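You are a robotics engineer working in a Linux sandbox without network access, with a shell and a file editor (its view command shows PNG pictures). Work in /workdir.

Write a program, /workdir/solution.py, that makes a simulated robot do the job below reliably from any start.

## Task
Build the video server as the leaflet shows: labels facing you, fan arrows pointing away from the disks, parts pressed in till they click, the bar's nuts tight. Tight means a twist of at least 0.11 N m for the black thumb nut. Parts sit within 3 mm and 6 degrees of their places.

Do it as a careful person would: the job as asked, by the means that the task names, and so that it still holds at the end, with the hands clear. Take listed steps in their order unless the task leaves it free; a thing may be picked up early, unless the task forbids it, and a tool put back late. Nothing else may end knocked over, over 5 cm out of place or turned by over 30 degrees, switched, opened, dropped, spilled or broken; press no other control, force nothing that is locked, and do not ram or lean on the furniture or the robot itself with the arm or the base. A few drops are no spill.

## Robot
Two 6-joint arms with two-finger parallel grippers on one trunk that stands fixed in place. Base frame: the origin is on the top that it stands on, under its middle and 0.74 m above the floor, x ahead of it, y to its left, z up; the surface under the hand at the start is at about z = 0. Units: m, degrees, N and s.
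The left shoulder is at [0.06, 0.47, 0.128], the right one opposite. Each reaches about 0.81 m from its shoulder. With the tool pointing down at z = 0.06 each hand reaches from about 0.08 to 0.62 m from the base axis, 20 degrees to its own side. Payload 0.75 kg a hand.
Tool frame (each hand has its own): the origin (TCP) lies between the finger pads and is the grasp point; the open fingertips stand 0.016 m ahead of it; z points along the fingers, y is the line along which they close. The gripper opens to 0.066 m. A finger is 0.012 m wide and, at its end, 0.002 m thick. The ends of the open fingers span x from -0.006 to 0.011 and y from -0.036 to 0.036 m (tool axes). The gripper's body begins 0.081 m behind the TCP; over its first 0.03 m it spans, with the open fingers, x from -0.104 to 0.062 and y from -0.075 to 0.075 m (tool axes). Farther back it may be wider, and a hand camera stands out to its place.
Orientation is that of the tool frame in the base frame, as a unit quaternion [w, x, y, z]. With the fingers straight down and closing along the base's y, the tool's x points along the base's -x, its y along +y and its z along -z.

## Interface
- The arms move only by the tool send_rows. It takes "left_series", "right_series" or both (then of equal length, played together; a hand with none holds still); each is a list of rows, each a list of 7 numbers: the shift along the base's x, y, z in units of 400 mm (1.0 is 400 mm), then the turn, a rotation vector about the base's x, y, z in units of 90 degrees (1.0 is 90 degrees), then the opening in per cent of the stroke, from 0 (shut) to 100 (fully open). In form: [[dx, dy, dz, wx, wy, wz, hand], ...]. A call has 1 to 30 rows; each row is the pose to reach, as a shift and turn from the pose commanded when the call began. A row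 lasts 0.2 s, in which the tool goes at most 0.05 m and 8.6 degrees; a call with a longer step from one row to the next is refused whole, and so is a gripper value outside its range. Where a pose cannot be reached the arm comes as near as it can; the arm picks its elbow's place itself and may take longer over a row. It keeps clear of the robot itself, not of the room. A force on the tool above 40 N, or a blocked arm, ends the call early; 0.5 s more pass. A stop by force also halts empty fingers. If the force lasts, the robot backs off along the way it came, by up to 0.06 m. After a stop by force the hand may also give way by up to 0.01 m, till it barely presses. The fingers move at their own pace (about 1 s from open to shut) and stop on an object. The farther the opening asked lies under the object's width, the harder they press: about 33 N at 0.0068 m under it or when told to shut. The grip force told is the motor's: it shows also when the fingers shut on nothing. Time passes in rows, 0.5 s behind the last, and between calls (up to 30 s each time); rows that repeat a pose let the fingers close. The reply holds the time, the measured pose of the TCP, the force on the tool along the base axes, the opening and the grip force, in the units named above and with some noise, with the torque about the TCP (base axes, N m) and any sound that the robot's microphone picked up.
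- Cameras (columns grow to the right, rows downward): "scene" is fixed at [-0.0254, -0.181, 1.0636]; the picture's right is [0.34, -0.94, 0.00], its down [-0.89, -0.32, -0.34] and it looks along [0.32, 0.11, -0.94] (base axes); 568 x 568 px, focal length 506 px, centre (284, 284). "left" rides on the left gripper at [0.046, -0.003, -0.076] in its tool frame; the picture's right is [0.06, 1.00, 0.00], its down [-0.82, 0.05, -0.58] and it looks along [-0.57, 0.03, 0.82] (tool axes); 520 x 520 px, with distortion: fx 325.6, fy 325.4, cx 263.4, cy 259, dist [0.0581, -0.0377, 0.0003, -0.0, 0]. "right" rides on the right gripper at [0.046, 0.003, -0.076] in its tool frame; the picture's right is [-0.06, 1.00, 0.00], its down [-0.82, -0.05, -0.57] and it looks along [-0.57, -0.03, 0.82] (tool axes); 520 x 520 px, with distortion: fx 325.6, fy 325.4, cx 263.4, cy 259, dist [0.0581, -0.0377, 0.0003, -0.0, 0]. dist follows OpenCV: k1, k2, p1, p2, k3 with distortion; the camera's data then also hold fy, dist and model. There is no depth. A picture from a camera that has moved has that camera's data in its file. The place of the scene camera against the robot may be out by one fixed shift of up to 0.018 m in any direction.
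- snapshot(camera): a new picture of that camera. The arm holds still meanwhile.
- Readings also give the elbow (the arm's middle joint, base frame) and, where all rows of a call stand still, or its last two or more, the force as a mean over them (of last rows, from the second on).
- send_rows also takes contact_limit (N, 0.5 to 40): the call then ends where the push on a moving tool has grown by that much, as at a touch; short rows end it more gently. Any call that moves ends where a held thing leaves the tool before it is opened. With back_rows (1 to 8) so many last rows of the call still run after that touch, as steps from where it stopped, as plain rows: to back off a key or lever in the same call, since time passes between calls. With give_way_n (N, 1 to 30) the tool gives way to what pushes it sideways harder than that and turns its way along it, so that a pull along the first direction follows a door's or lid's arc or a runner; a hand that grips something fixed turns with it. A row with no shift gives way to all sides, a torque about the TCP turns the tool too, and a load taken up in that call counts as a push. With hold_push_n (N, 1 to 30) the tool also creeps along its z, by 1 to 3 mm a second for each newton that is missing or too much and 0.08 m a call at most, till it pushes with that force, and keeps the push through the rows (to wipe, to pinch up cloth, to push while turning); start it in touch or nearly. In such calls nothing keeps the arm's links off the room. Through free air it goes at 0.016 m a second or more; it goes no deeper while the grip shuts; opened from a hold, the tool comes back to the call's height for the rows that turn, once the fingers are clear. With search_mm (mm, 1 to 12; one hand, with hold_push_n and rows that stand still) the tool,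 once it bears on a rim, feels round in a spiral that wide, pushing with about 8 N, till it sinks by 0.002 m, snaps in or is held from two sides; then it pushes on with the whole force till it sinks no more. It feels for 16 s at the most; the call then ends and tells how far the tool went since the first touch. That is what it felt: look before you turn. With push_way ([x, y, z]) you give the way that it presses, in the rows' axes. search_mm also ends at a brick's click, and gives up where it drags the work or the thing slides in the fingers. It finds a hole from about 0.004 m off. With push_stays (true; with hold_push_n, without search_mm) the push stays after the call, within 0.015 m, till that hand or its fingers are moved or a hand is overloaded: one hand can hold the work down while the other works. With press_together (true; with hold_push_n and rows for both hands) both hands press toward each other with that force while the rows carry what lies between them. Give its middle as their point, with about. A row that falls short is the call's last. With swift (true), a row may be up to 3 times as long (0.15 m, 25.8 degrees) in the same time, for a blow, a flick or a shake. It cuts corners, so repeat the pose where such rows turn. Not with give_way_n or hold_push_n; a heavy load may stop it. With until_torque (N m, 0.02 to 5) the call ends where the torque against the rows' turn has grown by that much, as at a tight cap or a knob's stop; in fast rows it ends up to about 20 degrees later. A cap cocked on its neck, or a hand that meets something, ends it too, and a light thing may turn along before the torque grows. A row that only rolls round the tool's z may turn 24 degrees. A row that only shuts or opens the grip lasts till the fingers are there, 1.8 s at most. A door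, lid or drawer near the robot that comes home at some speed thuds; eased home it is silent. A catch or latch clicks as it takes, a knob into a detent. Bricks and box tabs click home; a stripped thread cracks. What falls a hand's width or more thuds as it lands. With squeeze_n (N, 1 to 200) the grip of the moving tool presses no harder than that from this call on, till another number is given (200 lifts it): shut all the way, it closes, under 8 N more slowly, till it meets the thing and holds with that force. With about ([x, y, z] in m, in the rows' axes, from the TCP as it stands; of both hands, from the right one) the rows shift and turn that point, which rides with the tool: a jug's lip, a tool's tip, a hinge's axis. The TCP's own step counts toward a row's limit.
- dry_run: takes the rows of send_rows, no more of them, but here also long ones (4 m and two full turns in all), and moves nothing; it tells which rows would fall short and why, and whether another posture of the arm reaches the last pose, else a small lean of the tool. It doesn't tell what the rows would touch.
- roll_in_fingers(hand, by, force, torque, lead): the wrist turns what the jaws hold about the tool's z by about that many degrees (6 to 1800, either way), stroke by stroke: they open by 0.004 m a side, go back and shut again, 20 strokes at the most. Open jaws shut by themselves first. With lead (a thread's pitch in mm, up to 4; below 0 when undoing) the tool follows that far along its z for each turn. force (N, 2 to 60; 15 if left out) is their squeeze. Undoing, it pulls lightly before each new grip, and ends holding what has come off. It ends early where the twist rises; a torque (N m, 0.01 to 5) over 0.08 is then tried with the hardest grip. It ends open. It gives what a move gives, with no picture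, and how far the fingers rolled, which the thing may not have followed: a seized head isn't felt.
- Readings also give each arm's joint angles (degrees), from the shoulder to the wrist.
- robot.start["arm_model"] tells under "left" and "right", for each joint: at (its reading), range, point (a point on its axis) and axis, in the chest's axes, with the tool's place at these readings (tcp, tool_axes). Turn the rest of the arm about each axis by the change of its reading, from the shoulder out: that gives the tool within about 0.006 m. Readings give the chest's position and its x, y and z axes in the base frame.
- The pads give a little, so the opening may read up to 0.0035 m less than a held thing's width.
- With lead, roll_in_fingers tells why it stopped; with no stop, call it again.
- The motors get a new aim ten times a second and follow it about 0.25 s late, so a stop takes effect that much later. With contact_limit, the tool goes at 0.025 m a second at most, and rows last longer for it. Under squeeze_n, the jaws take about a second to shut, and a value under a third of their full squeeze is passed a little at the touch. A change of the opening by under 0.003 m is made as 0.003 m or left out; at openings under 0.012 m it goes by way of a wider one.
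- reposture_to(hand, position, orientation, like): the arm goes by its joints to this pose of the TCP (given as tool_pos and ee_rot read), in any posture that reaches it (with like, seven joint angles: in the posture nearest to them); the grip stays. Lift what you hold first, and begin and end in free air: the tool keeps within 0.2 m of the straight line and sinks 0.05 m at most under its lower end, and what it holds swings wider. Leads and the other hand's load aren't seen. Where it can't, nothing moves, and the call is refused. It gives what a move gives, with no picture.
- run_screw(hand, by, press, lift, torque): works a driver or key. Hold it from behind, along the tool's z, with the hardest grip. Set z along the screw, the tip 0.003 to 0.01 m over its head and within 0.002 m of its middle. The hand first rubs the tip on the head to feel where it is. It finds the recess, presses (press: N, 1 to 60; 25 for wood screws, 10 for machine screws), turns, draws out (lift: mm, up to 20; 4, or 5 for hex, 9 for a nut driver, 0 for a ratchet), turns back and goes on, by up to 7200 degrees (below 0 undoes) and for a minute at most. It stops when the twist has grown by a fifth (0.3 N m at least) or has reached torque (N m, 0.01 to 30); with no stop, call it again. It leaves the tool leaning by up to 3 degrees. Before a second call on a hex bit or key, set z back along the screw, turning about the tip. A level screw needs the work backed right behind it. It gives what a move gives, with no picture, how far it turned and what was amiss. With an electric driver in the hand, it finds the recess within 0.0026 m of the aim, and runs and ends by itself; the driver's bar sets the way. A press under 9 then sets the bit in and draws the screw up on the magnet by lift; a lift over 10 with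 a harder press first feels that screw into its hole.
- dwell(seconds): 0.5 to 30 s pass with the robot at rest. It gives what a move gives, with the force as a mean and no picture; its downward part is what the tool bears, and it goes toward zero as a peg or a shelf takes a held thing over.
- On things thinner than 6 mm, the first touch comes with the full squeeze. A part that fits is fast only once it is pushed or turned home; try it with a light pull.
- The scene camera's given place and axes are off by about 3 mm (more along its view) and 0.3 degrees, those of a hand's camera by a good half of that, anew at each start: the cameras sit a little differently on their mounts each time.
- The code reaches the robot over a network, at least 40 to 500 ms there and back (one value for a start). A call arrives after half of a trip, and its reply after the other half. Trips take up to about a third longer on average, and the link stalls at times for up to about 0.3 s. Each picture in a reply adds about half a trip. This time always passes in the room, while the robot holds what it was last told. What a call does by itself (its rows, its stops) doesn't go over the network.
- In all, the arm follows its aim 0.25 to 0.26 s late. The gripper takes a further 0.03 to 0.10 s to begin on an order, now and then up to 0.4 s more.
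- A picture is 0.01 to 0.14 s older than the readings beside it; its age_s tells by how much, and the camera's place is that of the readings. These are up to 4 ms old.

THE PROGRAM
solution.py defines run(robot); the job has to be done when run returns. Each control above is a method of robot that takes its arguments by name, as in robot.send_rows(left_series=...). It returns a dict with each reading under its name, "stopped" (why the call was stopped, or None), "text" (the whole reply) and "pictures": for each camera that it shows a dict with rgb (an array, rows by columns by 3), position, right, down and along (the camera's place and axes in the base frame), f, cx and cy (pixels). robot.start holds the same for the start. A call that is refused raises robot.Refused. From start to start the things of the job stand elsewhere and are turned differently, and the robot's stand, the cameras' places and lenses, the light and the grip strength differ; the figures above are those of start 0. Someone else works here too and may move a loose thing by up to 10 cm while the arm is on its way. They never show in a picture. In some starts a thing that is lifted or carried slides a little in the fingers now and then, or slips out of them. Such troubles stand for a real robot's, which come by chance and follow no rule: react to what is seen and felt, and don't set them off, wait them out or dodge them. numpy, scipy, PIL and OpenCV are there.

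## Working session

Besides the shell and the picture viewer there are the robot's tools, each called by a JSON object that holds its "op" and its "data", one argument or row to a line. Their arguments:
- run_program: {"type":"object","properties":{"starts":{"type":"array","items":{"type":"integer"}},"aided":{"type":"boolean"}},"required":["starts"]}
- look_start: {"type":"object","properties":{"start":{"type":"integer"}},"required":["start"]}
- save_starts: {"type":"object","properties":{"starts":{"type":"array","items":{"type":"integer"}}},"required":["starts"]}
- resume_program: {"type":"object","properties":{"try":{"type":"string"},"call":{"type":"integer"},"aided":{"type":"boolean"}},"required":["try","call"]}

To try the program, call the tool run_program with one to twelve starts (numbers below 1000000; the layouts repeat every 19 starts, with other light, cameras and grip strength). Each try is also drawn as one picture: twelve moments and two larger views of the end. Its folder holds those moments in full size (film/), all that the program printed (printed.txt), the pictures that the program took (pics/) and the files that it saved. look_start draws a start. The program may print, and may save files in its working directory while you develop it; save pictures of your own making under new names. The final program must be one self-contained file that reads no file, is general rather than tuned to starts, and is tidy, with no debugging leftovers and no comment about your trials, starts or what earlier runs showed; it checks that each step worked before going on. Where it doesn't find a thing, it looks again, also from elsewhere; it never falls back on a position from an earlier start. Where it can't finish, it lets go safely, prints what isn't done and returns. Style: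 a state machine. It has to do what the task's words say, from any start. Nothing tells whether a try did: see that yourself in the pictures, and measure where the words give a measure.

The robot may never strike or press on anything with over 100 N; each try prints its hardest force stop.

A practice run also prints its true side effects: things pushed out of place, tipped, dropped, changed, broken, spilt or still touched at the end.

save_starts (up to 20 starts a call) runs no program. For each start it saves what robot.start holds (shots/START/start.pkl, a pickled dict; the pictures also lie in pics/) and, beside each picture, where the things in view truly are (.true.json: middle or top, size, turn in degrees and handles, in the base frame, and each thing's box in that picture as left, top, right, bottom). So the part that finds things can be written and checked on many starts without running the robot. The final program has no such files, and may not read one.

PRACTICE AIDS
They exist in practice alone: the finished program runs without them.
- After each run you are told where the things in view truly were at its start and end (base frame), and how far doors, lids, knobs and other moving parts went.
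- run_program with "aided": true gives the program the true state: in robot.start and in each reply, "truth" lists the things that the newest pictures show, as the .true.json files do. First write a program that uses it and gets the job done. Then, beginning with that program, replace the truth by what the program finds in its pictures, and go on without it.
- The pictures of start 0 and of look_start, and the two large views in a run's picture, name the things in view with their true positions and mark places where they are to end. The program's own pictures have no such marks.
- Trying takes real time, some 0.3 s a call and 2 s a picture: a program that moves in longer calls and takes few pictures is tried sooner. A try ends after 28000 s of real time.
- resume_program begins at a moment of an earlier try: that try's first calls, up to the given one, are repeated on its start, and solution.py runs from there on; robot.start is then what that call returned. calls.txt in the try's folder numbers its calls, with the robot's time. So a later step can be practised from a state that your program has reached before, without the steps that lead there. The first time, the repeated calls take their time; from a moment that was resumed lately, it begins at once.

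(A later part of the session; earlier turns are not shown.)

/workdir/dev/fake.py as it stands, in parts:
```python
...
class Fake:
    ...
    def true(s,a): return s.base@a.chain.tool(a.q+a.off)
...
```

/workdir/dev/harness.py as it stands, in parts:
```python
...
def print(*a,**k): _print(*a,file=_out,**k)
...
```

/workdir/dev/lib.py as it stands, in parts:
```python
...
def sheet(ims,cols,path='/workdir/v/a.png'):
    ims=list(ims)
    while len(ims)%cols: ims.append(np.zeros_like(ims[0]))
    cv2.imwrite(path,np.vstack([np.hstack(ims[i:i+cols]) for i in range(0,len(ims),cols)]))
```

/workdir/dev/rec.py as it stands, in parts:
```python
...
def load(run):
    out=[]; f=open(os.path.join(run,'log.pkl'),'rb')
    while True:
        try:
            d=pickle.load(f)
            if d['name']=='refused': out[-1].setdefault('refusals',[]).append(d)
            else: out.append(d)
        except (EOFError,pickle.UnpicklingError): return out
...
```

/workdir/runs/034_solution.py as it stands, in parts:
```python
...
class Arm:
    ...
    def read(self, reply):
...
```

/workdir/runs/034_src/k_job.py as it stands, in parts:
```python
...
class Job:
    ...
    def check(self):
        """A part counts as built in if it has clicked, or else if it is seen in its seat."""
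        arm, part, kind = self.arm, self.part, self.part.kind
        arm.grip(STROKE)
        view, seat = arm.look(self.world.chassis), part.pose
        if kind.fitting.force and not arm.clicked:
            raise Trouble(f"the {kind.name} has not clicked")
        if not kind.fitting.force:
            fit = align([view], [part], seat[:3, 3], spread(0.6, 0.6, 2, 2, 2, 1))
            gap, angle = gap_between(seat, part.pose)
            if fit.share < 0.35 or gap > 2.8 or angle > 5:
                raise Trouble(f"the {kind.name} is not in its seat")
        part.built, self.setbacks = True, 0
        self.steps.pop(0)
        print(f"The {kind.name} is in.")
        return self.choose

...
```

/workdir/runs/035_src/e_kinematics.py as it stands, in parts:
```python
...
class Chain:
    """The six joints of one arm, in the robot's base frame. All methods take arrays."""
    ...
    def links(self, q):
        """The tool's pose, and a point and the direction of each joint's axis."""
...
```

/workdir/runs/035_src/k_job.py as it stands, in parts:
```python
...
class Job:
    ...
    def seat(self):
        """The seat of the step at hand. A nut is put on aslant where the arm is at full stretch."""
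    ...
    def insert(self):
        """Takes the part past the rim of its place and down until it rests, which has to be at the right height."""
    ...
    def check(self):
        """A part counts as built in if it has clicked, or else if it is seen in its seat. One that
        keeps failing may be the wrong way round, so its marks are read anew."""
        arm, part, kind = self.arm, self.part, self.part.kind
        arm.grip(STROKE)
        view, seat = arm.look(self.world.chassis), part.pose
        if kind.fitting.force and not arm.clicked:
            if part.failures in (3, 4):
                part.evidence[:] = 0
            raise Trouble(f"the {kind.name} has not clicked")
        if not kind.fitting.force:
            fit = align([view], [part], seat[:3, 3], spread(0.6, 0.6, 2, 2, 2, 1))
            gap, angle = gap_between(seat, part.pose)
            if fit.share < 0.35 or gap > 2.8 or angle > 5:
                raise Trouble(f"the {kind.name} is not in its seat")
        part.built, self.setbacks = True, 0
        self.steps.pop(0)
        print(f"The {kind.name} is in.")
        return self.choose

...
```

```bash
cd /workdir; ls -la --time-style=full-iso runs/036_start9501 runs/036_start9504 | grep -E "solution|out.txt|film.png|calls"; sed -n '/FLIP/,$p' runs/036_start9501/out.txt | cut -c1-190 | head -150
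```

```text
-rw-r--r--   1 agent agent    11224 1970-01-01 00:00:00.000000000 +0000 calls.txt
-rw-r--r--   1 agent agent  1116642 1970-01-01 00:00:00.000000000 +0000 film.png
-rw-r--r--   1 agent agent    17139 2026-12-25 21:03:30.103258465 +0000 out.txt
-rw-r--r--   1 agent agent       43 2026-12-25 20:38:53.490251668 +0000 solution.py
-rw-r--r--   1 agent agent     3835 1970-01-01 00:00:00.000000000 +0000 calls.txt
-rw-r--r--   1 agent agent   952132 1970-01-01 00:00:00.000000000 +0000 film.png
-rw-r--r--   1 agent agent     7007 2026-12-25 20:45:17.102501613 +0000 out.txt
-rw-r--r--   1 agent agent       43 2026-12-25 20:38:54.600691652 +0000 solution.py
FLIP
 215  274.3 cpu  0.0 l plan     power module right w26 ->seat [ 78. -90.  41.] cost 1.8 tilt 8/8 q [[84, -1, 131, 3, 42, -10], [43, 29, 80, 8, 63, -51]]
 218  282.8 cpu  0.3 r approach power module [-239.5 -140.7   24. ] up [-0.  0.  1.] share 1.00 ev [1046.   47.    0.    0.]
 222  287.0 cpu  0.0 r grasp    width 25.5 miss [-0.1  0.3 -0.6  0.2 -0.1 -0.4]
 224  292.4 cpu  0.6 r carry    share 0.99 in hand [ 2.   0.1  4.9 -0.1  1.1  0.1] ev [1046.   47.    0.    0.]
 224  292.4 cpu  0.0 r plan     power module right w26 ->seat [ 78. -90.  41.] cost 1.8 tilt 8/9 q [[43, 28, 79, 8, 66, -51], [43, 29, 81, 8, 63, -52]]
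 226  295.3 cpu  0.6 r carry    share 0.98 in hand [-0.  0.  0.  0. -0. -0.] ev [1046.   47.    0.    0.]
 228  297.6 cpu  0.0 r insert   height 6.7 miss [-0.7 -0.4  0.   0.   0.2 -0.3] clicked False F [-4.9, -4.6, 8.0]
 230  301.4 cpu  0.0 r press    height 0.3 miss [-0.9 -0.1 -0.  -0.  -0.1 -0.5] clicked False F [2.4, 1.5, 26.6]
 233  304.6 cpu  0.0 r release  
 235  305.8 cpu  0.1 r check    
Trouble in check: the power module has not clicked
 237  308.2 cpu  0.0 r recover  
 239  310.4 cpu  0.4 r examine  power module [ 77.6 -90.5  42.2] up [ 0.01 -0.02  1.  ] share 0.97 ev [1095.   96.    0.    0.]
 239  310.4 cpu  0.0 r plan     power module right w26 ->seat [ 78. -90.  41.] cost 3.9 tilt 8/8 q [[48, 37, 67, -4, 81, 137], [47, 37, 67, -4, 80, 136]]
 242  318.3 cpu  0.4 r approach power module [ 77.4 -89.7  41.6] up [0.   0.01 1.  ] share 0.91 ev [1144.  145.    0.    0.]
 249  325.1 cpu  0.0 r grasp    width 25.5 miss [-0.1 -0.2 -1.   0.1  0.2 -0.2]
 251  328.9 cpu  0.0 r press    height 0.8 miss [-0.9  0.6 -0.   0.6 -0.2 -0.2] clicked False F [4.3, 6.0, 29.7]
 254  332.1 cpu  0.0 r release  
 256  333.3 cpu  0.1 r check    
Trouble in check: the power module has not clicked
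 258  335.8 cpu  0.0 r recover  
 260  337.4 cpu  0.3 r examine  power module [ 77.6 -89.5  42.2] up [0.01 0.01 1.  ] share 0.98 ev [1193.  194.    0.    0.]
 260  337.4 cpu  0.0 r plan     power module right w26 ->seat [ 78. -90.  41.] cost 11.4 tilt 16/15 q [[41, 26, 88, 15, 55, 122], [41, 26, 87, 15, 56, 122]]
 262  339.6 cpu  0.4 r approach power module [ 77.3 -90.   41.5] up [0. 0. 1.] share 0.92 ev [1242.  243.    0.    0.]
 273  349.6 cpu  0.1 r grasp    width 25.5 miss [-0.2 -0.  -0.1  0.1 -0.   0.1]
      moved chassis [-6.4 -0.9 -1.7]
 275  351.8 cpu  0.5 r carry    share 0.95 in hand [-0.  -0.   0.4 -0.1  0.6  0.3] ev [1242.  243.    0.    0.]
 285  360.4 cpu  0.0 r insert   height 4.4 miss [-0.1 -2.7  0.  -0.5 -0.  -0.1] clicked False F [12.5, 7.1, -4.1]
 288  367.2 cpu  0.0 r press    height 0.3 miss [ 0.2 -2.3  0.  -0.5 -0.   0.1] clicked False F [1.3, -1.4, 19.8]
 291  370.7 cpu  0.0 r release  
      moved chassis [ 0.7 -2.1 -0.6]
 293  371.9 cpu  0.2 r check    
Trouble in check: the power module has not clicked
 295  374.4 cpu  0.0 r recover  
 297  376.2 cpu  0.3 r examine  power module [ 68.2 -96.   41.6] up [ 0.   -0.01  1.  ] share 0.97 ev [1290.  291.    0.    0.]
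 297  376.2 cpu  0.0 r plan     power module right w26 ->seat [ 69. -96.  41.] cost 7.7 tilt 15/15 q [[50, 40, 62, -8, 88, -40], [50, 40, 63, -8, 87, -39]]
 299  382.6 cpu  0.3 r approach power module [ 68.1 -96.2  41.9] up [ 0.01 -0.01  1.  ] share 0.96 ev [1341.  342.    0.    0.]
 308  391.0 cpu  0.0 r grasp    width 25.5 miss [-0.2 -0.2 -0.9 -0.   0.  -0.1]
 310  394.8 cpu  0.0 r press    height 0.3 miss [-0.8 -0.2 -0.  -0.3 -0.6  0.6] clicked False F [4.9, 6.4, 27.5]
 313  398.0 cpu  0.0 r release  
 315  399.2 cpu  0.1 r check    
Trouble in check: the power module has not clicked
 317  401.6 cpu  0.0 r recover  
 319  403.3 cpu  0.5 r examine  power module [ 68.  -96.   41.7] up [0. 0. 1.] share 0.99 ev [49. 49.  0.  0.]
 321  407.4 cpu  0.6 r examine  power module [ 68.7 -96.4  41.7] up [0.01 0.   1.  ] share 0.91 ev [132.  81. -38.   0.]
 321  407.4 cpu  0.0 r plan     power module right w26 ->seat [ 69. -96.  41.] cost 15.7 tilt 7/8 q [[44, 28, 84, 8, 62, -50], [48, 35, 71, -4, 78, 139]]
 323  411.4 cpu  0.5 r approach power module [ 68.1 -96.1  41.8] up [-0.  0.  1.] share 0.92 ev [181. 130. -38.   0.]
 328  416.7 cpu  0.0 r grasp    width 25.5 miss [-0.2  0.6 -0.7  0.1 -0.   0.2]
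      ! stopped in row 14 (right hand): the arm was blocked; the commanded pose is now the measure | None | []
 329  420.0 cpu  0.1 r carry    share 0.92 in hand [ 0.5  0.  -0.8  0.   0.1  0. ] ev [181. 130. -38.   0.]
Trouble in carry: the arm was stopped: stopped in row 14 (right hand): the arm was blocked; the commanded pose is now the measured one
 332  422.0 cpu  0.4 r recover  
 332  422.0 cpu  0.7 r plan     power module right w26 ->spot [-200.   40.   23.] cost 15.7 tilt 14/9 q [[43, 33, 57, -5, 76, -7], [80, 40, 67, 4, 80, -162]]
 335  432.1 cpu  0.6 r carry    share 0.29 in hand [ 3.2 -0.   6.4 -0.4 -0.6  0.4] ev [181. 130. -38.   0.]
 335  432.1 cpu  0.9 r plan     power module right w26 ->spot [-200.   40.   23.] cost 14.4 tilt 5/8 q [[80, 37, 64, 4, 82, -163], [80, 38, 70, 6, 78, -149]]
 337  436.5 cpu  0.4 r carry    share 0.57 in hand [ 6.5 -0.9  5.7  0.5  7.3  1.3] ev [181. 130. -38.   0.]
 337  436.5 cpu  0.0 r plan     power module right w26 ->seat [ 69. -96.  41.] cost 14.4 tilt 7/15 q [[79, 36, 67, 6, 80, -149], [50, 39, 64, -8, 87, 140]]
 340  450.3 cpu  1.0 r carry    share 0.96 in hand [-3.7  0.8  6.2 -0.2  0.2 -0.6] ev [181. 130. -38.   0.]
 340  450.3 cpu  0.0 r plan     power module right w26 ->seat [ 69. -96.  41.] cost 13.1 tilt 15/16 q [[51, 38, 60, -8, 92, 139], [50, 40, 61, -8, 90, 140]]
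 342  453.2 cpu  0.7 r carry    share 0.98 in hand [-0.3 -0.1  0.   0.1 -1.   0. ] ev [181. 130. -38.   0.]
 354  479.9 cpu  0.1 r insert   height 26.7 miss [-4.   7.7 -0.  -0.7  0.1 -2. ] clicked False F [-0.2, -0.8, -8.4]
Trouble in insert: the power module does not go in
 357  482.1 cpu  0.7 r recover  
 357  482.1 cpu  0.8 r plan     power module right w26 ->spot [-240. -140.   23.] cost 14.5 tilt 16/13 q [[51, 40, 55, -8, 97, 142], [87, 10, 115, -3, 67, 162]]
 359  488.3 cpu  0.4 r carry    share 0.95 in hand [ 0.3  0.1  0.1 -0.2  1.1 -0. ] ev [181. 130. -38.   0.]
 360  489.6 cpu  0.0 r set_down height 1.6 miss [-1.  -2.2 -0.  -0.2 -0.   0.2] clicked False F [-2.5, -10.1, 15.8]
 363  492.9 cpu  0.0 r release  
 365  494.5 cpu  0.2 r examine  power module [-240.9 -142.4   23.9] up [ 0. -0.  1.] share 1.00 ev [226. 176. -38.   0.]
 365  494.5 cpu  0.0 r plan     power module right w26 ->seat [ 69. -96.  41.] cost 7.9 tilt 7/7 q [[82, -2, 131, 6, 42, -28], [44, 27, 84, 7, 61, -49]]
 367  500.7 cpu  0.2 r approach power module [-240.8 -142.3   23.8] up [-0.  0.  1.] share 1.00 ev [270. 220. -38.   0.]
 376  508.9 cpu  0.0 r grasp    width 25.5 miss [ 1.   1.  -0.2  0.1 -0.1 -0.2]
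 378  514.6 cpu  0.7 r carry    share 0.88 in hand [ 0.2  0.1 -0.7 -0.1  0.2  0. ] ev [270. 220. -38.   0.]
 385  537.2 cpu  0.1 r insert   height 31.2 miss [ 3.3  9.6  0.   0.8 -1.8 -0.9] clicked False F [0.0, 0.3, -9.8]
Trouble in insert: the power module does not go in
 388  539.4 cpu  0.7 r recover  
 388  539.4 cpu  0.9 r plan     power module right w26 ->spot [ 120. -440.   23.] cost 14.6 tilt 8/11 q [[45, 25, 78, 6, 67, -47], [2, 10, 117, 0, 41, 0]]
 390  546.7 cpu  0.4 r carry    share 0.98 in hand [ 0.5 -0.1  2.8  0.4  0.2  0.1] ev [270. 220. -38.   0.]
 391  548.0 cpu  0.0 r set_down height 0.8 miss [-0.3 -0.5 -0.  -0.4  0.   0.3] clicked False F [0.5, 0.4, 8.4]
 394  551.4 cpu  0.0 r release  
 396  553.0 cpu  0.2 r examine  power module [ 119.8 -440.9   23.5] up [0. 0. 1.] share 1.00 ev [313. 262. -38.   0.]
 396  553.0 cpu  0.0 r plan     power module right w26 ->seat [ 69. -96.  41.] cost 8.5 tilt 15/15 q [[1, 25, 93, 2, 75, -2], [50, 40, 62, -7, 87, -39]]
 398  555.5 cpu  0.2 r approach power module [ 120.2 -440.9   23.6] up [ 0. -0.  1.] share 1.00 ev [362. 312. -38.   0.]
 406  563.0 cpu  0.0 r grasp    width 25.5 miss [-0.4  0.1 -1.1  0.   0.2 -0. ]
 408  568.9 cpu  0.7 r carry    share 0.43 in hand [-4.6  0.5  2.3  0.6  5.   0.4] ev [362. 312. -38.   0.]
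 408  568.9 cpu  0.0 r plan     power module right w26 ->seat [ 69. -96.  41.] cost 7.8 tilt 14/10 q [[51, 38, 59, -7, 91, -40], [48, 36, 68, -4, 82, -42]]
 410  572.0 cpu  0.6 r carry    share 0.38 in hand [ 0.6 -0.6  5.3 -0.3  1.2  0.5] ev [362. 312. -38.   0.]
 410  572.0 cpu  0.0 r plan     power module right w26 ->seat [ 69. -96.  41.] cost 13.8 tilt 9/9 q [[49, 35, 65, -4, 86, -42], [48, 35, 69, -4, 81, -42]]
 412  574.9 cpu  0.7 r carry    share 0.28 in hand [ 1.3 -0.1  1.7 -0.1  3.4  0.3] ev [362. 312. -38.   0.]
 423  600.8 cpu  0.1 r insert   height 28.3 miss [ 5.   4.2 -0.  -0.1  0.3 -2. ] clicked False F [7.9, 9.4, -4.6]
Trouble in insert: the power module does not go in
 426  603.0 cpu  0.6 r recover  
 426  603.0 cpu  0.8 r plan     power module right w26 ->spot [-240. -140.   23.] cost 18.5 tilt 6/4 q [[46, 33, 64, -1, 86, -43], [82, 2, 124, 6, 53, 61]]
 428  609.7 cpu  0.4 r carry    share 0.33 in hand [ 3.4  0.4 14.3 -0.4  1.5 -0.5] ev [362. 312. -38.   0.]
 428  609.7 cpu  0.8 r plan     power module right w26 ->spot [-240. -140.   23.] cost 18.5 tilt 4/2 q [[82, 0, 123, 6, 56, 60], [82, 0, 123, 4, 56, 63]]
 430  613.1 cpu  0.5 r carry    share 0.35 in hand [ 0.8  0.3 -1.  -0.3  0.8 -0.1] ev [362. 312. -38.   0.]
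 431  614.5 cpu  0.0 r set_down height -2.9 miss [ 1.1 -0.9 -0.  -0.4  0.4  0. ] clicked False F [1.2, 1.5, 3.9]
 434  617.9 cpu  0.0 r release  
 436  619.5 cpu  0.3 r examine  power module [-253.7 -146.    24. ] up [-0.  0.  1.] share 1.00 ev [413. 362. -38.   0.]
 436  619.5 cpu  0.0 r plan     power module right w26 ->seat [ 69. -96.  41.] cost 12.3 tilt 15/15 q [[97, 0, 130, -18, 48, -88], [41, 24, 91, 14, 54, 124]]
 438  625.8 cpu  0.2 r approach power module [-254.1 -146.3   24.2] up [-0.  0.  1.] share 1.00 ev [463. 412. -38.   0.]
 447  634.0 cpu  0.0 r grasp    width 25.5 miss [-0.1  0.7 -0.1  0.3 -0.1  0. ]
 450  645.5 cpu  0.7 r carry    share 0.65 in hand [ 0.5 -0.1 12.5  0.5 -9.2  0.4] ev [463. 412. -38.   0.]
 450  645.5 cpu  0.0 r plan     power module right w26 ->seat [ 69. -96.  41.] cost 9.1 tilt 16/24 q [[41, 22, 88, 15, 58, 125], [37, 19, 98, 26, 47, 113]]
 452  648.8 cpu  0.6 r carry    share 0.47 in hand [-1.6  0.  -0.4 -0.1  0.8  0.3] ev [463. 412. -38.   0.]
 462  673.6 cpu  0.1 r insert   height 23.9 miss [ 9.2  6.4 -0.   0.1 -0.4 -4.8] clicked False F [-0.8, -0.1, -7.9]
Trouble in insert: the power module does not go in
 465  675.8 cpu  0.6 r recover  
 465  675.8 cpu  0.0 r plan     power module right w26 ->seat [ 69. -96.  41.] cost 13.8 tilt 23/26 q [[38, 19, 93, 20, 51, 123], [37, 18, 99, 27, 47, 111]]
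 467  678.9 cpu  0.5 r carry    share 0.52 in hand [-1.   0.1  1.4 -0.2 -1.3  0.5] ev [463. 412. -38.   0.]
 484  709.2 cpu  0.1 r insert   height 19.2 miss [ 3.8  4.2 -0.   0.1  0.5 -4.1] clicked False F [1.6, 6.3, -6.0]
Trouble in insert: the power module does not go in
Not done: the power module.
 492  721.1 cpu  0.0 r finish   
 492  721.1 cpu  0.1 r give_up  
END left 1 setbacks 10 cpu 50 rss 472
```

```bash
cd /workdir && sed -n '18,$p' runs/036_start9504/out.txt | cut -c1-190 | head -60; echo; sed -n '18,/FLIP/p' runs/036_start9501/out.txt | cut -c1-150 | grep -v "^      !" | head -50; uptime
```

```text
  41   69.7 cpu  0.4 r examine  power module [ -93.1 -449.    13.1] up [ 1.   -0.01  0.03] share 0.94 ev [  -2. -170.  -35. -183.]
  41   69.7 cpu  0.8 r plan     power module right w46 ->spot [-200. -180.   13.] cost 27.1 tilt 2/0 q [[16, -15, 148, 2, 45, -15], [78, 9, 120, 0, 50, -13]]
  43   74.2 cpu  0.2 r approach power module [ -92.7 -449.1   13.4] up [ 1. -0.  0.] share 1.00 ev [  -2. -216.  -35. -242.]
  58   87.8 cpu  0.1 r grasp    width 45.5 miss [-0.2 -0.1 -0.5 -0.1  0.1  0.4]
      ! stopped in row 9 (right hand): the arm was blocked (upper arm on something outside); the c | None | []
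  59   90.4 cpu  0.2 r carry    share 1.00 in hand [-0.3  0.  -0.5  0.  -0.1  0. ] ev [  -2. -216.  -35. -242.]
Trouble in carry: the arm was stopped: stopped in row 9 (right hand): the arm was blocked (upper arm on something outside); the commanded pose is now the measured one
  62   92.4 cpu  0.4 r recover  
  62   92.4 cpu  0.8 r plan     power module right w46 ->spot [ 100. -440.   13.] cost 26.8 tilt 14/0 q [[35, -28, 145, -3, 48, -5], [10, 16, 109, -1, 53, -21]]
  64   97.6 cpu  0.3 r carry    share 1.00 in hand [ 0.   0.  -0.1  0.1  0.1  0. ] ev [  -2. -216.  -35. -242.]
  65   98.8 cpu  0.0 r set_down height 0.3 miss [-0.2  0.9 -0.  -0.1  0.1  0.1] clicked False F [1.7, -2.1, 5.7]
  68  102.2 cpu  0.0 r release  
  70  105.0 cpu  0.3 r examine  power module [  98.4 -439.3   13.1] up [ 1.   -0.    0.01] share 1.00 ev [  32. -235.  -35. -295.]
  70  105.0 cpu  0.9 r plan     power module right w46 ->spot [ 100. -440.   46.] cost 20.7 tilt 45/45 q [[-4, 4, 144, 108, 24, -136], [24, 35, 82, -26, 99, -33]]
  73  115.2 cpu  0.3 r approach power module [  98.7 -439.1   12.5] up [ 1.    0.01 -0.01] share 0.99 ev [  32. -281.  -35. -341.]
  82  124.0 cpu  0.0 r grasp    width 45.5 miss [-0.6  0.1 -0.6  0.  -0.2  0.3]
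      ! stopped in row 8 (right hand): the held thing left the tool; the commanded pose is now the | None | []
  83  127.1 cpu  0.6 r carry    share 0.99 in hand [-0.7  0.  -0.   0.   0.2  0. ] ev [  32. -281.  -35. -341.]
Trouble in carry: the arm was stopped: stopped in row 8 (right hand): the held thing left the tool; the commanded pose is now the measured one
  86  131.0 cpu  0.0 r recover  
  88  136.4 cpu  0.4 r search   missing {} at [ 103.64 -419.13]
  90  140.8 cpu  0.3 r examine  power module [  96.1 -438.4   12.9] up [1.   0.01 0.01] share 1.00 ev [  33.  -85.    0. -118.]
  90  140.8 cpu  0.7 r plan     power module right w46 ->spot [ 100. -440.   46.] cost 20.0 tilt 53/38 q [[-1, 6, 151, 142, 32, -163], [11, 37, 74, -3, 104, -5]]
  93  151.1 cpu  0.3 r approach power module [  96.  -439.1   13.4] up [ 1.   -0.    0.01] share 0.95 ev [  33. -141.    0. -176.]
  97  155.6 cpu  0.0 r grasp    width 45.5 miss [ 0.5 -0.7  0.1  0.1 -0.5  0. ]
 100  164.7 cpu  0.4 r carry    share 0.80 in hand [ 0.7  0.2 -0.1  0.1  0.4 -0.6] ev [  33. -141.    0. -176.]
 101  166.0 cpu  0.0 r set_down height 0.4 miss [-1.3  2.3 -0.   0.9  0.4  0.1] clicked False F [3.5, 0.6, 7.3]
 104  169.8 cpu  0.0 r release  
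 104  169.8 cpu  0.0 r plan     power module right w26 ->seat [ 78. -90.  41.] cost 8.1 tilt 60/30 q [[37, 28, 107, -54, 82, 138], [41, 28, 88, 31, 46, 112]]
 106  175.6 cpu  0.2 r approach power module [  98.2 -437.1   45.5] up [-0. -1.  0.] share 0.96 ev [  33. -186.    0. -221.]
 106  175.6 cpu  0.0 r plan     power module right w26 ->seat [ 78. -90.  41.] cost 8.1 tilt 60/30 q [[38, 28, 107, -53, 82, 138], [41, 28, 88, 31, 46, 112]]
 109  181.4 cpu  0.3 r approach power module [  98.3 -437.1   45.6] up [-0. -1.  0.] share 0.96 ev [  33. -230.    0. -267.]
 113  185.3 cpu  0.0 r grasp    width 25.5 miss [-0.3  0.6 -0.1 -0.   0.3  0.2]
 115  191.7 cpu  0.8 r carry    share 0.96 in hand [-0.5 -0.1 -0.2 -0.3 -0.2  0.2] ev [  33. -230.    0. -267.]
      ! stopped in row 3 (right hand): it sank and bears again, or is held from two sides; the com | None | []
      ? stopped in row 3 (right hand): it sank and bears again, or is held from two sides; the commanded pose is now the measured one
 126  216.0 cpu  0.1 r insert   height 1.7 miss [-0.  0.  0.  0. -0.  0.] clicked False F [0.2, -0.5, 1.3]
      ! None | snap | []
 128  219.0 cpu  0.0 r press    height -0.4 miss [-0.1 -0.2 -0.   0.2  0.2  0. ] clicked True F [-2.5, -0.2, 12.8]
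 131  222.5 cpu  0.0 r release  
The power module is in.
 133  223.7 cpu  0.1 r check    
 133  223.7 cpu  0.1 r plan     case fan right w60 ->seat [42. -6. 46.] cost 2.6 tilt 14/15 q [[39, 14, 107, 14, 49, -60], [55, 42, 59, 9, 66, -39]]
 136  231.4 cpu  0.5 r approach case fan [  35.2 -204.6   37.2] up [-0.   -0.01  1.  ] share 0.65 ev [161.  15.  15. -37. -31. -50. -14. -14.]
 141  236.8 cpu  0.0 r grasp    width 59.0 miss [-0.1 -0.  -0.7 -0.   0.2 -0.1]
 143  241.8 cpu  0.9 r carry    share 0.64 in hand [ 6.  -0.2 21.9  0.3  1.3  0.9] ev [161.  15.  15. -37. -31. -50. -14. -14.]
 143  241.8 cpu  0.0 r plan     case fan right w60 ->seat [42. -6. 46.] cost 1.4 tilt 15/16 q [[55, 40, 55, 9, 71, -39], [54, 40, 58, 10, 68, -40]]
 145  244.9 cpu  0.8 r carry    share 0.75 in hand [-0.2 -0.   1.1 -0.2  0.4 -0.2] ev [161.  15.  15. -37. -31. -50. -14. -14.]
 168  264.6 cpu  0.1 r insert   height 0.0 miss [-0.   0.2 -0.   0.   0.1  0.1] clicked False F [1.1, 1.1, 3.4]
      ! None | snap | []
 169  267.0 cpu  0.0 r press    height -2.1 miss [ 0.2  0.5  0.  -0.1  0.2  0. ] clicked True F [4.5, 5.8, 20.9]
 172  270.4 cpu  0.0 r release  
The case fan is in.
 174  271.2 cpu  0.2 r check    
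 175  275.4 cpu  0.0 r finish   
END left 0 setbacks 0 cpu 26 rss 488

  38   46.6 cpu  0.1 l plan     red disk left w15 ->seat [-54.  84.  56.] cost 1.7 tilt 0/0 q [[35, 1, 117, -1, 62, -56], [62, 24, 82, -1, 73, -29]]
  40   64.2 cpu  0.4 l approach red disk [ -5.7 304.4  46.9] up [0.   0.01 1.  ] share 0.78 ev [101. -44.]
  44   68.8 cpu  0.0 l grasp    width 14.6 miss [-0.1 -0.2 -0.6 -0.  -0.   0. ]
  46   73.6 cpu  0.5 l carry    share 1.00 in hand [ 0.4  0.1 -0.8 -0.1  0.4  0. ] ev [101. -44.]
  72   95.0 cpu  0.1 l insert   height 2.0 miss [-0.4 -0.6 -0.   0.1  0.1 -0. ] clicked False F [1.0, -3.3, 7.8]
  73   97.6 cpu  0.0 l press    height 0.3 miss [-0.2 -1.3  0.  -0.1  0.2 -0. ] clicked True F [0.3, -3.2, 26.7]
  76  101.4 cpu  0.0 l release  
The red disk is in.
  78  102.8 cpu  0.1 l check    
  78  102.8 cpu  0.0 l plan     yellow disk left w15 ->seat [-18.  84.  56.] cost 0.2 tilt 0/0 q [[28, 14, 100, -1, 66, -62], [58, 27, 77, -1, 75, -32
  80  105.6 cpu  0.3 l approach yellow disk [ 84.9 304.5  47. ] up [0.01 0.   1.  ] share 0.92 ev [ 45. -45.]
  85  110.9 cpu  0.0 l grasp    width 14.6 miss [-0.5 -0.5 -1.3 -0.1  0.2  0.1]
  86  113.0 cpu  0.1 l carry    share 0.92 in hand [ 0.6  0.  -1.3  0.   0.1  0. ] ev [ 45. -45.]
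Trouble in carry: the arm was stopped: stopped in row 5 (left hand): the held thing left the tool; the commanded pose is now the measured one
  89  116.0 cpu  0.0 l recover  
  91  117.6 cpu  0.3 l search   missing {} at [ 84.52 304.44]
  91  117.6 cpu  0.0 l plan     yellow disk left w15 ->seat [-18.  84.  56.] cost 0.2 tilt 0/0 q [[28, 14, 100, -1, 66, -63], [58, 28, 77, -1, 76, -32
  93  119.6 cpu  0.4 l approach yellow disk [ 84.5 304.7  46.8] up [ 0. -0.  1.] share 0.91 ev [ 28. -31.]
  98  125.2 cpu  0.0 l grasp    width 14.6 miss [-0.9 -1.1 -1.1 -0.2  0.1 -0. ]
 100  130.1 cpu  0.6 l carry    share 1.00 in hand [ 1.7  0.1 -2.2 -0.3  0.9  0. ] ev [ 28. -31.]
 110  138.7 cpu  0.0 l insert   height 2.0 miss [-0.3  0.1  0.  -0.1  0.  -0. ] clicked False F [2.7, -3.8, 6.0]
 111  141.3 cpu  0.0 l press    height 0.7 miss [-0.2 -0.2  0.  -0.2 -0.  -0. ] clicked True F [1.5, -3.6, 26.6]
 114  145.3 cpu  0.0 l release  
The yellow disk is in.
 116  146.5 cpu  0.1 l check    
 119  152.8 cpu  0.3 r examine  camera power card [  31.9 -310.5   34.3] up [-0.01 -0.01  1.  ] share 0.88 ev [19.  0.]
 119  152.8 cpu  0.1 r plan     camera power card right w2 ->seat [ 42. -90.  44.] cost 0.3 tilt 1/0 q [[25, 5, 119, 2, 55, -68], [49, 28, 81, 2, 69, 
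 121  156.6 cpu  0.5 r approach camera power card [  31.8 -310.2   34.4] up [-0.01 -0.01  1.  ] share 0.51 ev [19.  0.]
 126  162.1 cpu  0.0 r grasp    width 0.0 miss [ 0.3  0.  -0.9  0.   0.1  0.3]
 128  166.8 cpu  0.8 r carry    share 0.77 in hand [ 0.2 -0.  -1.7  0.1  0.2  0.1] ev [19.  0.]
 168  199.8 cpu  0.2 r insert   height 8.1 miss [ 1.5 -0.5 -0.   0.  -0.4 -0.2] clicked False F [0.5, -0.8, 8.5]
 169  202.2 cpu  0.0 r press    height 2.2 miss [ 0.3  0.1 -0.  -0.2 -0.2  0. ] clicked True F [1.4, 1.1, 15.0]
 172  205.6 cpu  0.0 r release  
The camera power card is in.
 174  207.0 cpu  0.3 r check    
 176  210.7 cpu  0.3 r examine  power module [  66.  -364.5   21. ] up [1.   0.   0.02] share 0.93 ev [   0. -247.  -35. -274.]
 176  210.7 cpu  1.0 r plan     power module right w46 ->spot [-240.  180.   46.] cost 23.7 tilt 45/45 q [[-12, 18, 121, 51, 64, 44], [75, 45, 63, 49,
 179  219.5 cpu  0.3 r approach power module [  66.1 -364.8   21.7] up [1. 0. 0.] share 0.93 ev [   0. -304.  -35. -318.]
 193  232.0 cpu  0.1 r grasp    width 45.5 miss [ 0.4  0.  -0.4 -0.1 -0.1  0.1]
 196  241.4 cpu  0.4 r carry    share 0.80 in hand [ 3.  -0.1  2.   0.   2.5  0. ] ev [   0. -304.  -35. -318.]
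 197  242.6 cpu  0.0 r set_down height 4.6 miss [-1.5  2.5 -0.1  0.6  0.6 -0.2] clicked False F [2.7, 7.2, 9.4]
 200  246.2 cpu  0.0 r release  
 200  246.2 cpu  0.8 r plan     power module left w26 ->spot [-240. -140.   23.] cost 12.8 tilt 53/38 q [[49, 4, 143, 69, 57, 41], [86, 39, 77, 3, 27,
 203  256.2 cpu  0.2 l approach power module [-241.4  181.4   45.6] up [ 0. -1.  0.] share 0.97 ev [   0. -304.  -35. -318.]
 207  260.4 cpu  0.0 l grasp    width 25.5 miss [ 0.  -0.4 -0.4  0.1 -0.   0.1]
 210  268.9 cpu  0.7 l carry    share 0.87 in hand [-1.   0.1  0.6  0.1 -2.2  0.1] ev [   0. -304.  -35. -318.]
 212  270.9 cpu  0.0 l set_down height 0.9 miss [ 0.5 -0.1 -0.  -0.4  0.   0.2] clicked False F [-0.1, 17.8, 1.3]
 215  274.3 cpu  0.0 l release  
FLIP
 21:04:26 up 19:45,  0 users,  load average: 0.04, 0.04, 0.03
```

```bash
cd /workdir && python - <<'E'
def ed(f,a,b):
    t=open(f).read(); assert t.count(a)==1,(f,a,t.count(a)); open(f,'w').write(t.replace(a,b))
ed('src/k_job.py','''        """A part counts as built in if it has clicked, or else if it is seen in its seat. One that
        keeps failing may be the wrong way round, so its marks are read anew."""
''','''        """A part counts as built in if it has clicked, or else if it is seen in its seat."""
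''')
ed('src/k_job.py','''            if part.failures in (3, 4):
                part.evidence[:] = 0
''','')
E
diff -r src runs/034_src; for d in runs/033_* runs/034_start*; do echo $d $(stat -c %y $d/solution.py | cut -c12-19) $(ls -t --time-style=full-iso -l $d/pics | sed -n 2p | awk '{print $7}' | cut -c1-8); done; sed -n '/^def base_clearance/,/^$/p' src/*.py; sed -n '/^STAND/,$p' src/c_models.py; grep -H "was blocked" runs/0[23]*/out.txt runs/03*/printed.txt | grep Trouble | cut -c1-170
cat > /tmp/o3.py <<'E'
exec(open('/workdir/dev/lib.py').read()); import sys; sys.path.insert(0,'/workdir/dev'); import rec
L=rec.load('/workdir/runs/036_start9504')
for n in (58,59,60,61): r=L[n]['reply']; print(n,L[n]['name'],r['right_joint angles'],r['right_tool_pos'],r['right_ft_force'],r['right_elbow'],r['stopped'])
print(np.array(L[59]['args']['right_series'])[:14,:6]*([400]*3+[90]*3))
sheet([rec.rgb(L[n]['reply']['pictures'][c])[...,::-1] for n,c in ((59,'right'),(62,'right')) if c in L[n]['reply']['pictures']],2)
E
python /tmp/o3.py
```

```text
diff -r src/c_models.py runs/034_src/c_models.py
104d103
<     """The slats that serve as marks lie evenly about the middle, so only the label tells the ends apart."""
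106d104
<     marks = [*slats[2::5], box((-13.05, -13), (-33, 33), (-2, 18.4), WHITE)]
108c106,107
<                  plain=[slat for slat in slats if slat not in marks], marks=marks)
---
>                  plain=[slat for slat in slats if slat not in slats[2::4]],
>                  marks=[*slats[2::4], box((-13.05, -13), (-33, 33), (-2, 18.4), WHITE)])
diff -r src/g_arm.py runs/034_src/g_arm.py
418,419c418
<         """A picture, with its pose corrected by the kit. It also teaches the calibration. The chassis
<         slides easily, but the tray is taken to have moved only if the corrected view says so."""
---
>         """A picture, with its pose corrected by the kit. It also teaches the calibration."""
422c421
<         if carrier is self.world.chassis:
---
>         if carrier:
428,429d426
<         if carrier is self.world.tray:
<             self.track(view, carrier)
diff -r src/h_kinds.py runs/034_src/h_kinds.py
120,124d119
<     def telling_sides(self):
<         """The ways that a mark may face: the first one whose side is in doubt."""
<         sides = [self.likely_poses()[:, :3, :3] @ mark.outward() for mark in self.shape.marks]
<         return max(sides, key=lambda ways: np.ptp(ways, axis=0).max() > 0.5, default=np.zeros((0, 3)))
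< 
diff -r src/k_job.py runs/034_src/k_job.py
207,208c207
<         racked = any(kind.racks and not kind.ups for kind in self.finder.missing())
<         view = self.look_at(point + 10 * Z, distance, carrier=self.world.tray if racked else None)
---
>         view = self.look_at(point + 10 * Z, distance)
213c212
<         """Looks at the part from close by, from a side that tells its likely poses apart."""
---
>         """Looks at the part from close by, from a side on which its marks may be."""
215c214,216
<         faces, earlier = part.telling_sides(), np.reshape(self.looks, (-1, 3))
---
>         faces = np.array([pose[:3, :3] @ mark.outward() for pose in part.likely_poses()
>                           for mark in part.shape.marks[:1]]).reshape(-1, 3)
>         earlier = np.reshape(self.looks, (-1, 3))
runs/033_start5002 18:50:08 00:00:00
runs/033_start6015 18:50:40 00:00:00
runs/033_start7000 18:50:09 00:00:00
runs/033_start7999 18:50:08 00:00:00
runs/034_start9501 19:40:03 00:00:00
runs/034_start9502 19:40:02 00:00:00
runs/034_start9503 19:40:03 00:00:00
runs/034_start9504 19:40:05 00:00:00
def base_clearance(chain, q, opening=STROKE):
    """How much nearer the robot lets the hand come to the foot and the column of its own arm, up to 40 mm."""
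    tools = shift(*-chain.shoulder[:2]) @ chain.tool(q)
    gaps, near = np.full(tools.shape[:-2], 40.0), norm(tools[..., :2, 3], axis=-1) < 300
    points = HAND_OUTLINE + np.broadcast_to(opening, near.shape)[near][:, None, None] * JAW_TRAVEL
    points = points @ np.swapaxes(tools[near][:, :3, :3], 1, 2) + tools[near][:, None, :3, 3]
    radii, heights = norm(points[..., :2], axis=2), points[..., 2]
    gaps[near] = np.min([np.hypot(np.maximum(radii - radius, 0), np.maximum(heights - top, 0)).min(1, initial=60) - 20
                         for radius, top in ((92, 67), (25, 160))], 0)
    return gaps

STAND = Shape([], plain=[rod((0, 0), 100, (0, 110), UNKNOWN), rod((-10, 0), 55, (0, 500), UNKNOWN),
                         *(solid for y in (-470, 470) for solid in (
                             rod((60, y), 215, (0, 15), UNKNOWN), rod((60, y), 140, (0, 170), UNKNOWN)))])


# ----------------------------------------------------------------------------
# The hand, in the tool frame
# ----------------------------------------------------------------------------

STROKE, TIP = 66.0, np.array([3.8, 0.0, 16.0])
FINGER_SECTIONS = ((16, -0.9, 8.5, -0.1, 0.5), (-20, -14.1, 20.4, 3.6, 18), (-40, -22, 27, 5.5, 24),
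                   (-52, -25, 30, 6, 25), (-78, -22, 25, 6, 25))


def finger_solids(width, colour, grown=0.0):
    solids = []
    for side in (-1, 1):
        rings = [[(x, side * (width / 2 + y), z) for x, y in
                  ((low - grown, inner - grown), (high + grown, inner - grown),
                   (high + grown, outer + grown), (low - grown, outer + grown))]
                 for z, low, high, inner, outer in FINGER_SECTIONS]
        solids += [Solid(a, b, colour) for a, b in zip(rings, rings[1:])]
    return solids


@functools.lru_cache(32)
def finger_mask(width):
    """The fingers as something that hides what lies behind them."""
    return Shape([], plain=finger_solids(width, UNKNOWN, grown=0.5))


def fingertip_shape(width):
    """The fingers with edges to fit at their ends."""
    ends = finger_solids(width, BLACK)[::len(FINGER_SECTIONS) - 1]
    return Shape(ends, 1.0, finger_solids(width + 1, UNKNOWN)[1:len(FINGER_SECTIONS) - 1]
                 + finger_solids(width + 1, UNKNOWN)[len(FINGER_SECTIONS):])


HAND_BODY = [box((-21, 25), (-76, 76), (-101, -76), BLACK), box((25, 62), (-13, 13), (-95, -74), BLACK),
             box((-40, 14), (-25, 25), (-140, -88), BLACK), box((-42, 40), (-35, 35), (-215, -135), BLACK),
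             prism([(-110, -97), (-92, -97), (-40, -118), (-40, -136), (-78, -141), (-120, -122)],
                   (-25, 25), BLACK, axis=1)]
BACKDROP = Body(Shape([], plain=[box((-400, 400), (-400, 400), (60, 70), (170, 180, 185))]), np.eye(4))


runs/023_start81/out.txt:Trouble in examine: the arm was stopped: stopped in row 8 (right hand): the arm was blocked (arm near the robot's body); the commanded pose is no
runs/036_start9501/out.txt:Trouble in carry: the arm was stopped: stopped in row 14 (right hand): the arm was blocked; the commanded pose is now the measured one
runs/036_start9504/out.txt:Trouble in carry: the arm was stopped: stopped in row 9 (right hand): the arm was blocked (upper arm on something outside); the commanded pose 
58 send_rows [17.1, -15.1, 0.0, 148.6, -0.3, 45.3, -13.1] [0.2523, -0.4116, 0.0268] [-2.2, -2.2, 1.6] [0.0399, -0.476, 0.433] None
59 send_rows [35.4, -28.1, 0.0, 147.4, -3.4, 44.0, -4.8] [0.2529, -0.3431, 0.083] [-1.6, -1.4, -1.8] [-0.0121, -0.5212, 0.421] stopped in row 9 (right hand): the arm was blocked (upper arm on something outside); the commanded pose is now the measured one
60 reposture_to [35.4, -28.1, 0.0, 147.4, -3.4, 44.0, -4.8] [0.2529, -0.3431, 0.083] [-1.0, 0.1, 0.6] [-0.0121, -0.5212, 0.421] None
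61 send_rows [35.4, -28.2, 0.0, 145.4, -3.3, 47.7, -4.7] [0.252, -0.344, 0.0905] [18.5, 10.5, -19.5] [-0.0131, -0.522, 0.4209] None
[[  4.51   1.27  10.25   0.2   -1.06   0.27]
 [  4.29   1.19  20.51   0.21  -1.07   0.29]
 [  4.17   1.15  25.63   0.21  -1.08   0.29]
 [  4.22   8.9   27.96   0.57  -3.01   1.85]
 [  4.6   25.66  35.8    1.69  -6.69   5.01]
 [  4.14  48.05  47.9    3.79 -11.37   8.94]
 [  0.38  70.76  60.97   6.55 -15.74  12.81]
 [ -5.03  88.73  72.04   9.19 -18.98  15.86]
 [ -8.54  97.54  77.77  10.64 -20.5   17.37]
 [ -9.5  111.83  78.66  10.21 -18.65  20.26]
 [-15.48 136.48  77.08   9.39 -16.01  25.7 ]
 [-26.71 167.58  72.83   8.17 -12.79  32.52]
 [-42.4  198.24  66.02   6.74  -9.67  39.34]
 [-62.67 227.62  56.65   5.08  -6.65  46.15]]
```

View /workdir/v/a.png

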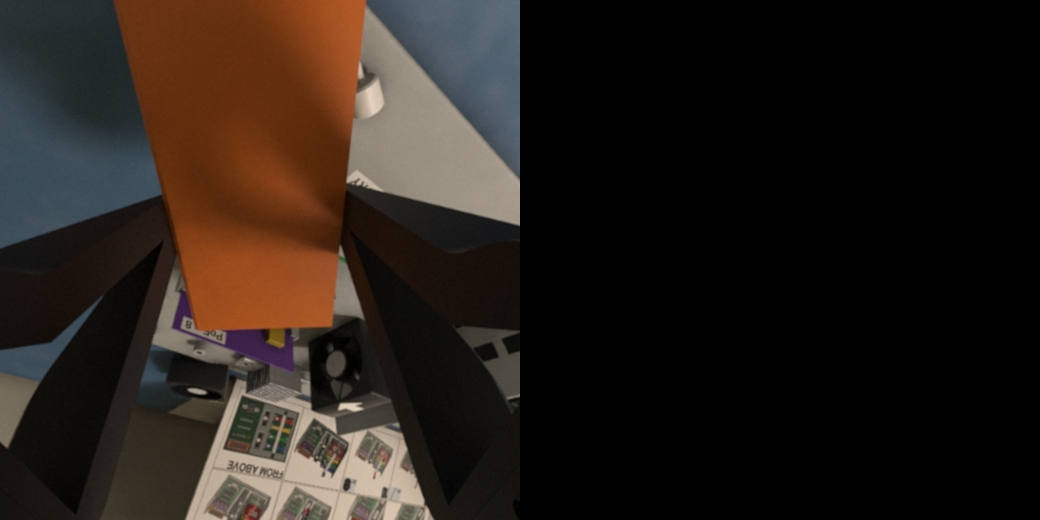

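```bash
cd /workdir && sed -n '/^class Chain/,/def joints/p' src/e_kinematics.py; sed -n '/^class Relief/,/def above/p' src/f_relief.py; cat > /tmp/o4.py <<'E'
exec(open('/workdir/dev/lib.py').read()); import sys,glob; sys.path.insert(0,'/workdir/dev'); import rec,json
ch=Chain('right')
for run in sorted(glob.glob('/workdir/runs/02[89]_start*')+glob.glob('/workdir/runs/03[06]_start*')):
    L=rec.load(run); st=int(run.split('start')[1])
    q=np.array([np.delete(l['reply']['right_joint angles'],2) for l in L if 'right_joint angles' in l['reply']])
    T=[t for f in glob.glob(f'/workdir/shots/{st%19}/pics/*.true.json') for t in json.load(open(f))['things'] if t['name']=='disk clamp bar']
    wall=T[0]['centre'][1]*1e3-205-585
    _,j,a=ch.links(q); c=j[:,2]-0.2*np.cross(a[:,1],j[:,2]-j[:,1]); k=c[:,1].argmin()
    print(run[14:],'wall',round(wall),'corner gap %.0f'%(c[k,1]-wall),'elbow gap %.0f'%(j[:,2,1].min()-wall),q[k].round(),c[k].round(),j[k,2].round())
E
python /tmp/o4.py
```

```text
class Chain:
    """The six joints of one arm, in the robot's base frame. All methods take arrays."""

    UPPER, FORE, HAND, CRANK = 305.85, 300.0, 199.7, 11.227
    LOW, HIGH = np.array([-175, -104, 2, -175, 10, -175.0]), np.array([175, 70, 178, 175, 126, 175.0])
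    TO_TOOL = ry(90)[:3, :3]

    def __init__(self, side):
        self.sign = 1 if side == "right" else -1
        self.shoulder = np.array([60.0, -470.0 * self.sign, 128.0])

    def links(self, q):
        """The tool's pose, and a point and the direction of each joint's axis."""
        q, sign = np.moveaxis(q, -1, 0), self.sign
        waist = spin(2, sign * q[0])
        upper, fore = waist @ spin(1, q[1] + self.CRANK - 90), waist @ spin(1, q[1] + q[2] - 90)
        rolled = fore @ spin(0, sign * q[3])
        hand = rolled @ spin(1, q[4]) @ spin(0, sign * q[5])
        elbow = self.shoulder + self.UPPER * upper[..., 0]
        wrist = elbow + self.FORE * fore[..., 0]
        pose = np.zeros(q.shape[1:] + (4, 4))
        pose[..., :3, :3], pose[..., :3, 3], pose[..., 3, 3] = hand @ self.TO_TOOL, wrist + self.HAND * hand[..., 0], 1
        shoulder = np.broadcast_to(self.shoulder, elbow.shape)
        points = np.stack([shoulder, shoulder, elbow, wrist, wrist, wrist], -2)
        axes = np.stack([sign * waist[..., 2], waist[..., 1], waist[..., 1],
                         sign * fore[..., 0], rolled[..., 1], sign * hand[..., 0]], -2)
        return pose, points, axes

    def tool(self, q):
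        return self.links(q)[0]

    def jacobian(self, q, point):
        """The step of a frame at this point of the hand for a degree of each joint."""
        _, points, axes = self.links(q)
        return np.c_[rad(np.cross(axes, point - points)), axes].T

    def joints(self, pose):
class Relief:
    """The heights of some bodies on a millimetre grid, and the same grown sideways."""

    LOW, SIZE = np.array([-480, -720]), (1020, 1440)
    RADII = (0, 2, 4, 10, 20, 40)
    MAPS = np.array([[0, 1, 2], [1, 2, 3], [2, 3, 4], [2, 2, 3], [3, 3, 4]])
    HEADROOM = np.array([[0.3, 1.5, 5], [0.6, 2.5, 7], [0.6, 4, 12], [7, 7, 9], [10, 10, 16]], np.float32)

    def __init__(self, bodies, ground=None):
        self.heights = np.zeros(self.SIZE, np.uint8) if ground is None else ground.heights.copy()
        for body in bodies:
            for solid in body.shape.solids:
                self.draw(solid, body.pose)

    def draw(self, solid, pose):
        corners = apply(pose, solid.corners)
        flat = corners[:, :2] - self.LOW
        low = np.clip(np.rint(flat.min(0)), 0, self.SIZE).astype(int)
        high = np.clip(np.rint(flat.max(0)) + 1, 0, self.SIZE).astype(int)
        if corners[:, 2].max() < 0.5 or (high <= low).any():
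            return
        mask = np.zeros(high - low, np.uint8)
        cv2.fillConvexPoly(mask, cv2.convexHull(np.rint((flat - low)[:, ::-1] * 8).astype(np.int32)), 1, shift=3)
        x, y = np.ogrid[low[0]:high[0], low[1]:high[1]]
        top = np.full(mask.shape, corners[:, 2].max(), np.float32)
        for normal, offset in zip(solid.planes[:, :3] @ pose[:3, :3].T, solid.planes[:, 3]):
            if 0.3 < normal[2] < 0.9999:
                level = offset + normal @ pose[:3, 3] - normal[0] * (x + self.LOW[0]) - normal[1] * (y + self.LOW[1])
                top = np.minimum(top, level / normal[2])
        window = self.heights[low[0]:high[0], low[1]:high[1]]
        np.maximum(window, np.clip(np.rint(top), 0, 255).astype(np.uint8) * mask, out=window)

    def grown(self):
        kernels = [cv2.getStructuringElement(kind, (3, 3)) for kind in (cv2.MORPH_CROSS, cv2.MORPH_RECT)]
        maps, heights = [self.heights], self.heights
        for radius in range(1, self.RADII[-1] + 1):
            heights = cv2.dilate(heights, kernels[radius % 5 in (2, 4)])
            if radius in self.RADII:
                maps.append(heights)
        return np.array(maps).ravel()

    def height(self, x, y, maps=0):
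        i = np.clip((x + (0.5 - float(self.LOW[0]))).astype(np.int32), 0, self.SIZE[0] - 1)
        j = np.clip((y + (0.5 - float(self.LOW[1]))).astype(np.int32), 0, self.SIZE[1] - 1)
        cells = self.grown if np.any(maps) else self.heights.ravel()
        return cells[i * self.SIZE[1] + j + np.int32(self.heights.size) * np.asarray(maps, np.int32)]

    def above(self, poses, points, maps=0, headroom=0):
028_start100 wall -555 corner gap 10 elbow gap 70 [  82.  -14.  117.   -1.   94. -148.] [  49. -545.  431.] [  58. -485.  433.]
028_start103 wall -555 corner gap 25 elbow gap 72 [ 65. -12. 129.  46.  51. -20.] [  32. -530.  433.] [  58. -475.  434.]
028_start87 wall -605 corner gap 15 elbow gap 72 [108. -24. 157. -75.  24.  96.] [  98. -590.  413.] [  80. -533.  427.]
028_start94 wall -605 corner gap 68 elbow gap 107 [ 40. -19. 138.   3.  60. -49.] [ -19. -537.  422.] [  27. -498.  431.]
029_start95 wall -605 corner gap 38 elbow gap 99 [ 84. -18. 147. -27.  81.  54.] [  49. -567.  424.] [  56. -506.  432.]
029_start96 wall -605 corner gap 76 elbow gap 102 [ 85. -11. 129.  -0.  52.   8.] [  55. -529.  434.] [  60. -468.  434.]
029_start97 wall -555 corner gap 61 elbow gap 72 [ 10. -25. 105.  -0. 100.   0.] [ -72. -494.  410.] [ -13. -483.  425.]
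029_start98 wall -555 corner gap 61 elbow gap 72 [ 10. -25. 105.  -0. 100.   0.] [ -70. -494.  410.] [ -12. -483.  425.]
030_start101 wall -605 corner gap 79 elbow gap 110 [ 85. -10. 129.  -6.  54.   9.] [  55. -526.  435.] [  60. -465.  434.]
030_start102 wall -555 corner gap 46 elbow gap 72 [ 85.  -7. 126.  -6.  54.  -8.] [  57. -509.  437.] [  62. -448.  433.]
030_start105 wall -605 corner gap 98 elbow gap 122 [ 84.  -7. 125.   0.  54.  -9.] [  56. -507.  438.] [  63. -446.  433.]
030_start99 wall -555 corner gap 18 elbow gap 60 [ 44. -18. 139.  -0.  57. -20.] [  -9. -537.  425.] [  34. -495.  432.]
036_start9501 wall -605 corner gap 70 elbow gap 103 [ 46. -17. 136. -32.  49.  40.] [  -2. -535.  427.] [  40. -491.  433.]
036_start9504 wall -555 corner gap -1 elbow gap 33 [ 35. -28. 145.  -3.  48.  -5.] [ -60. -556.  403.] [ -13. -522.  421.]
```

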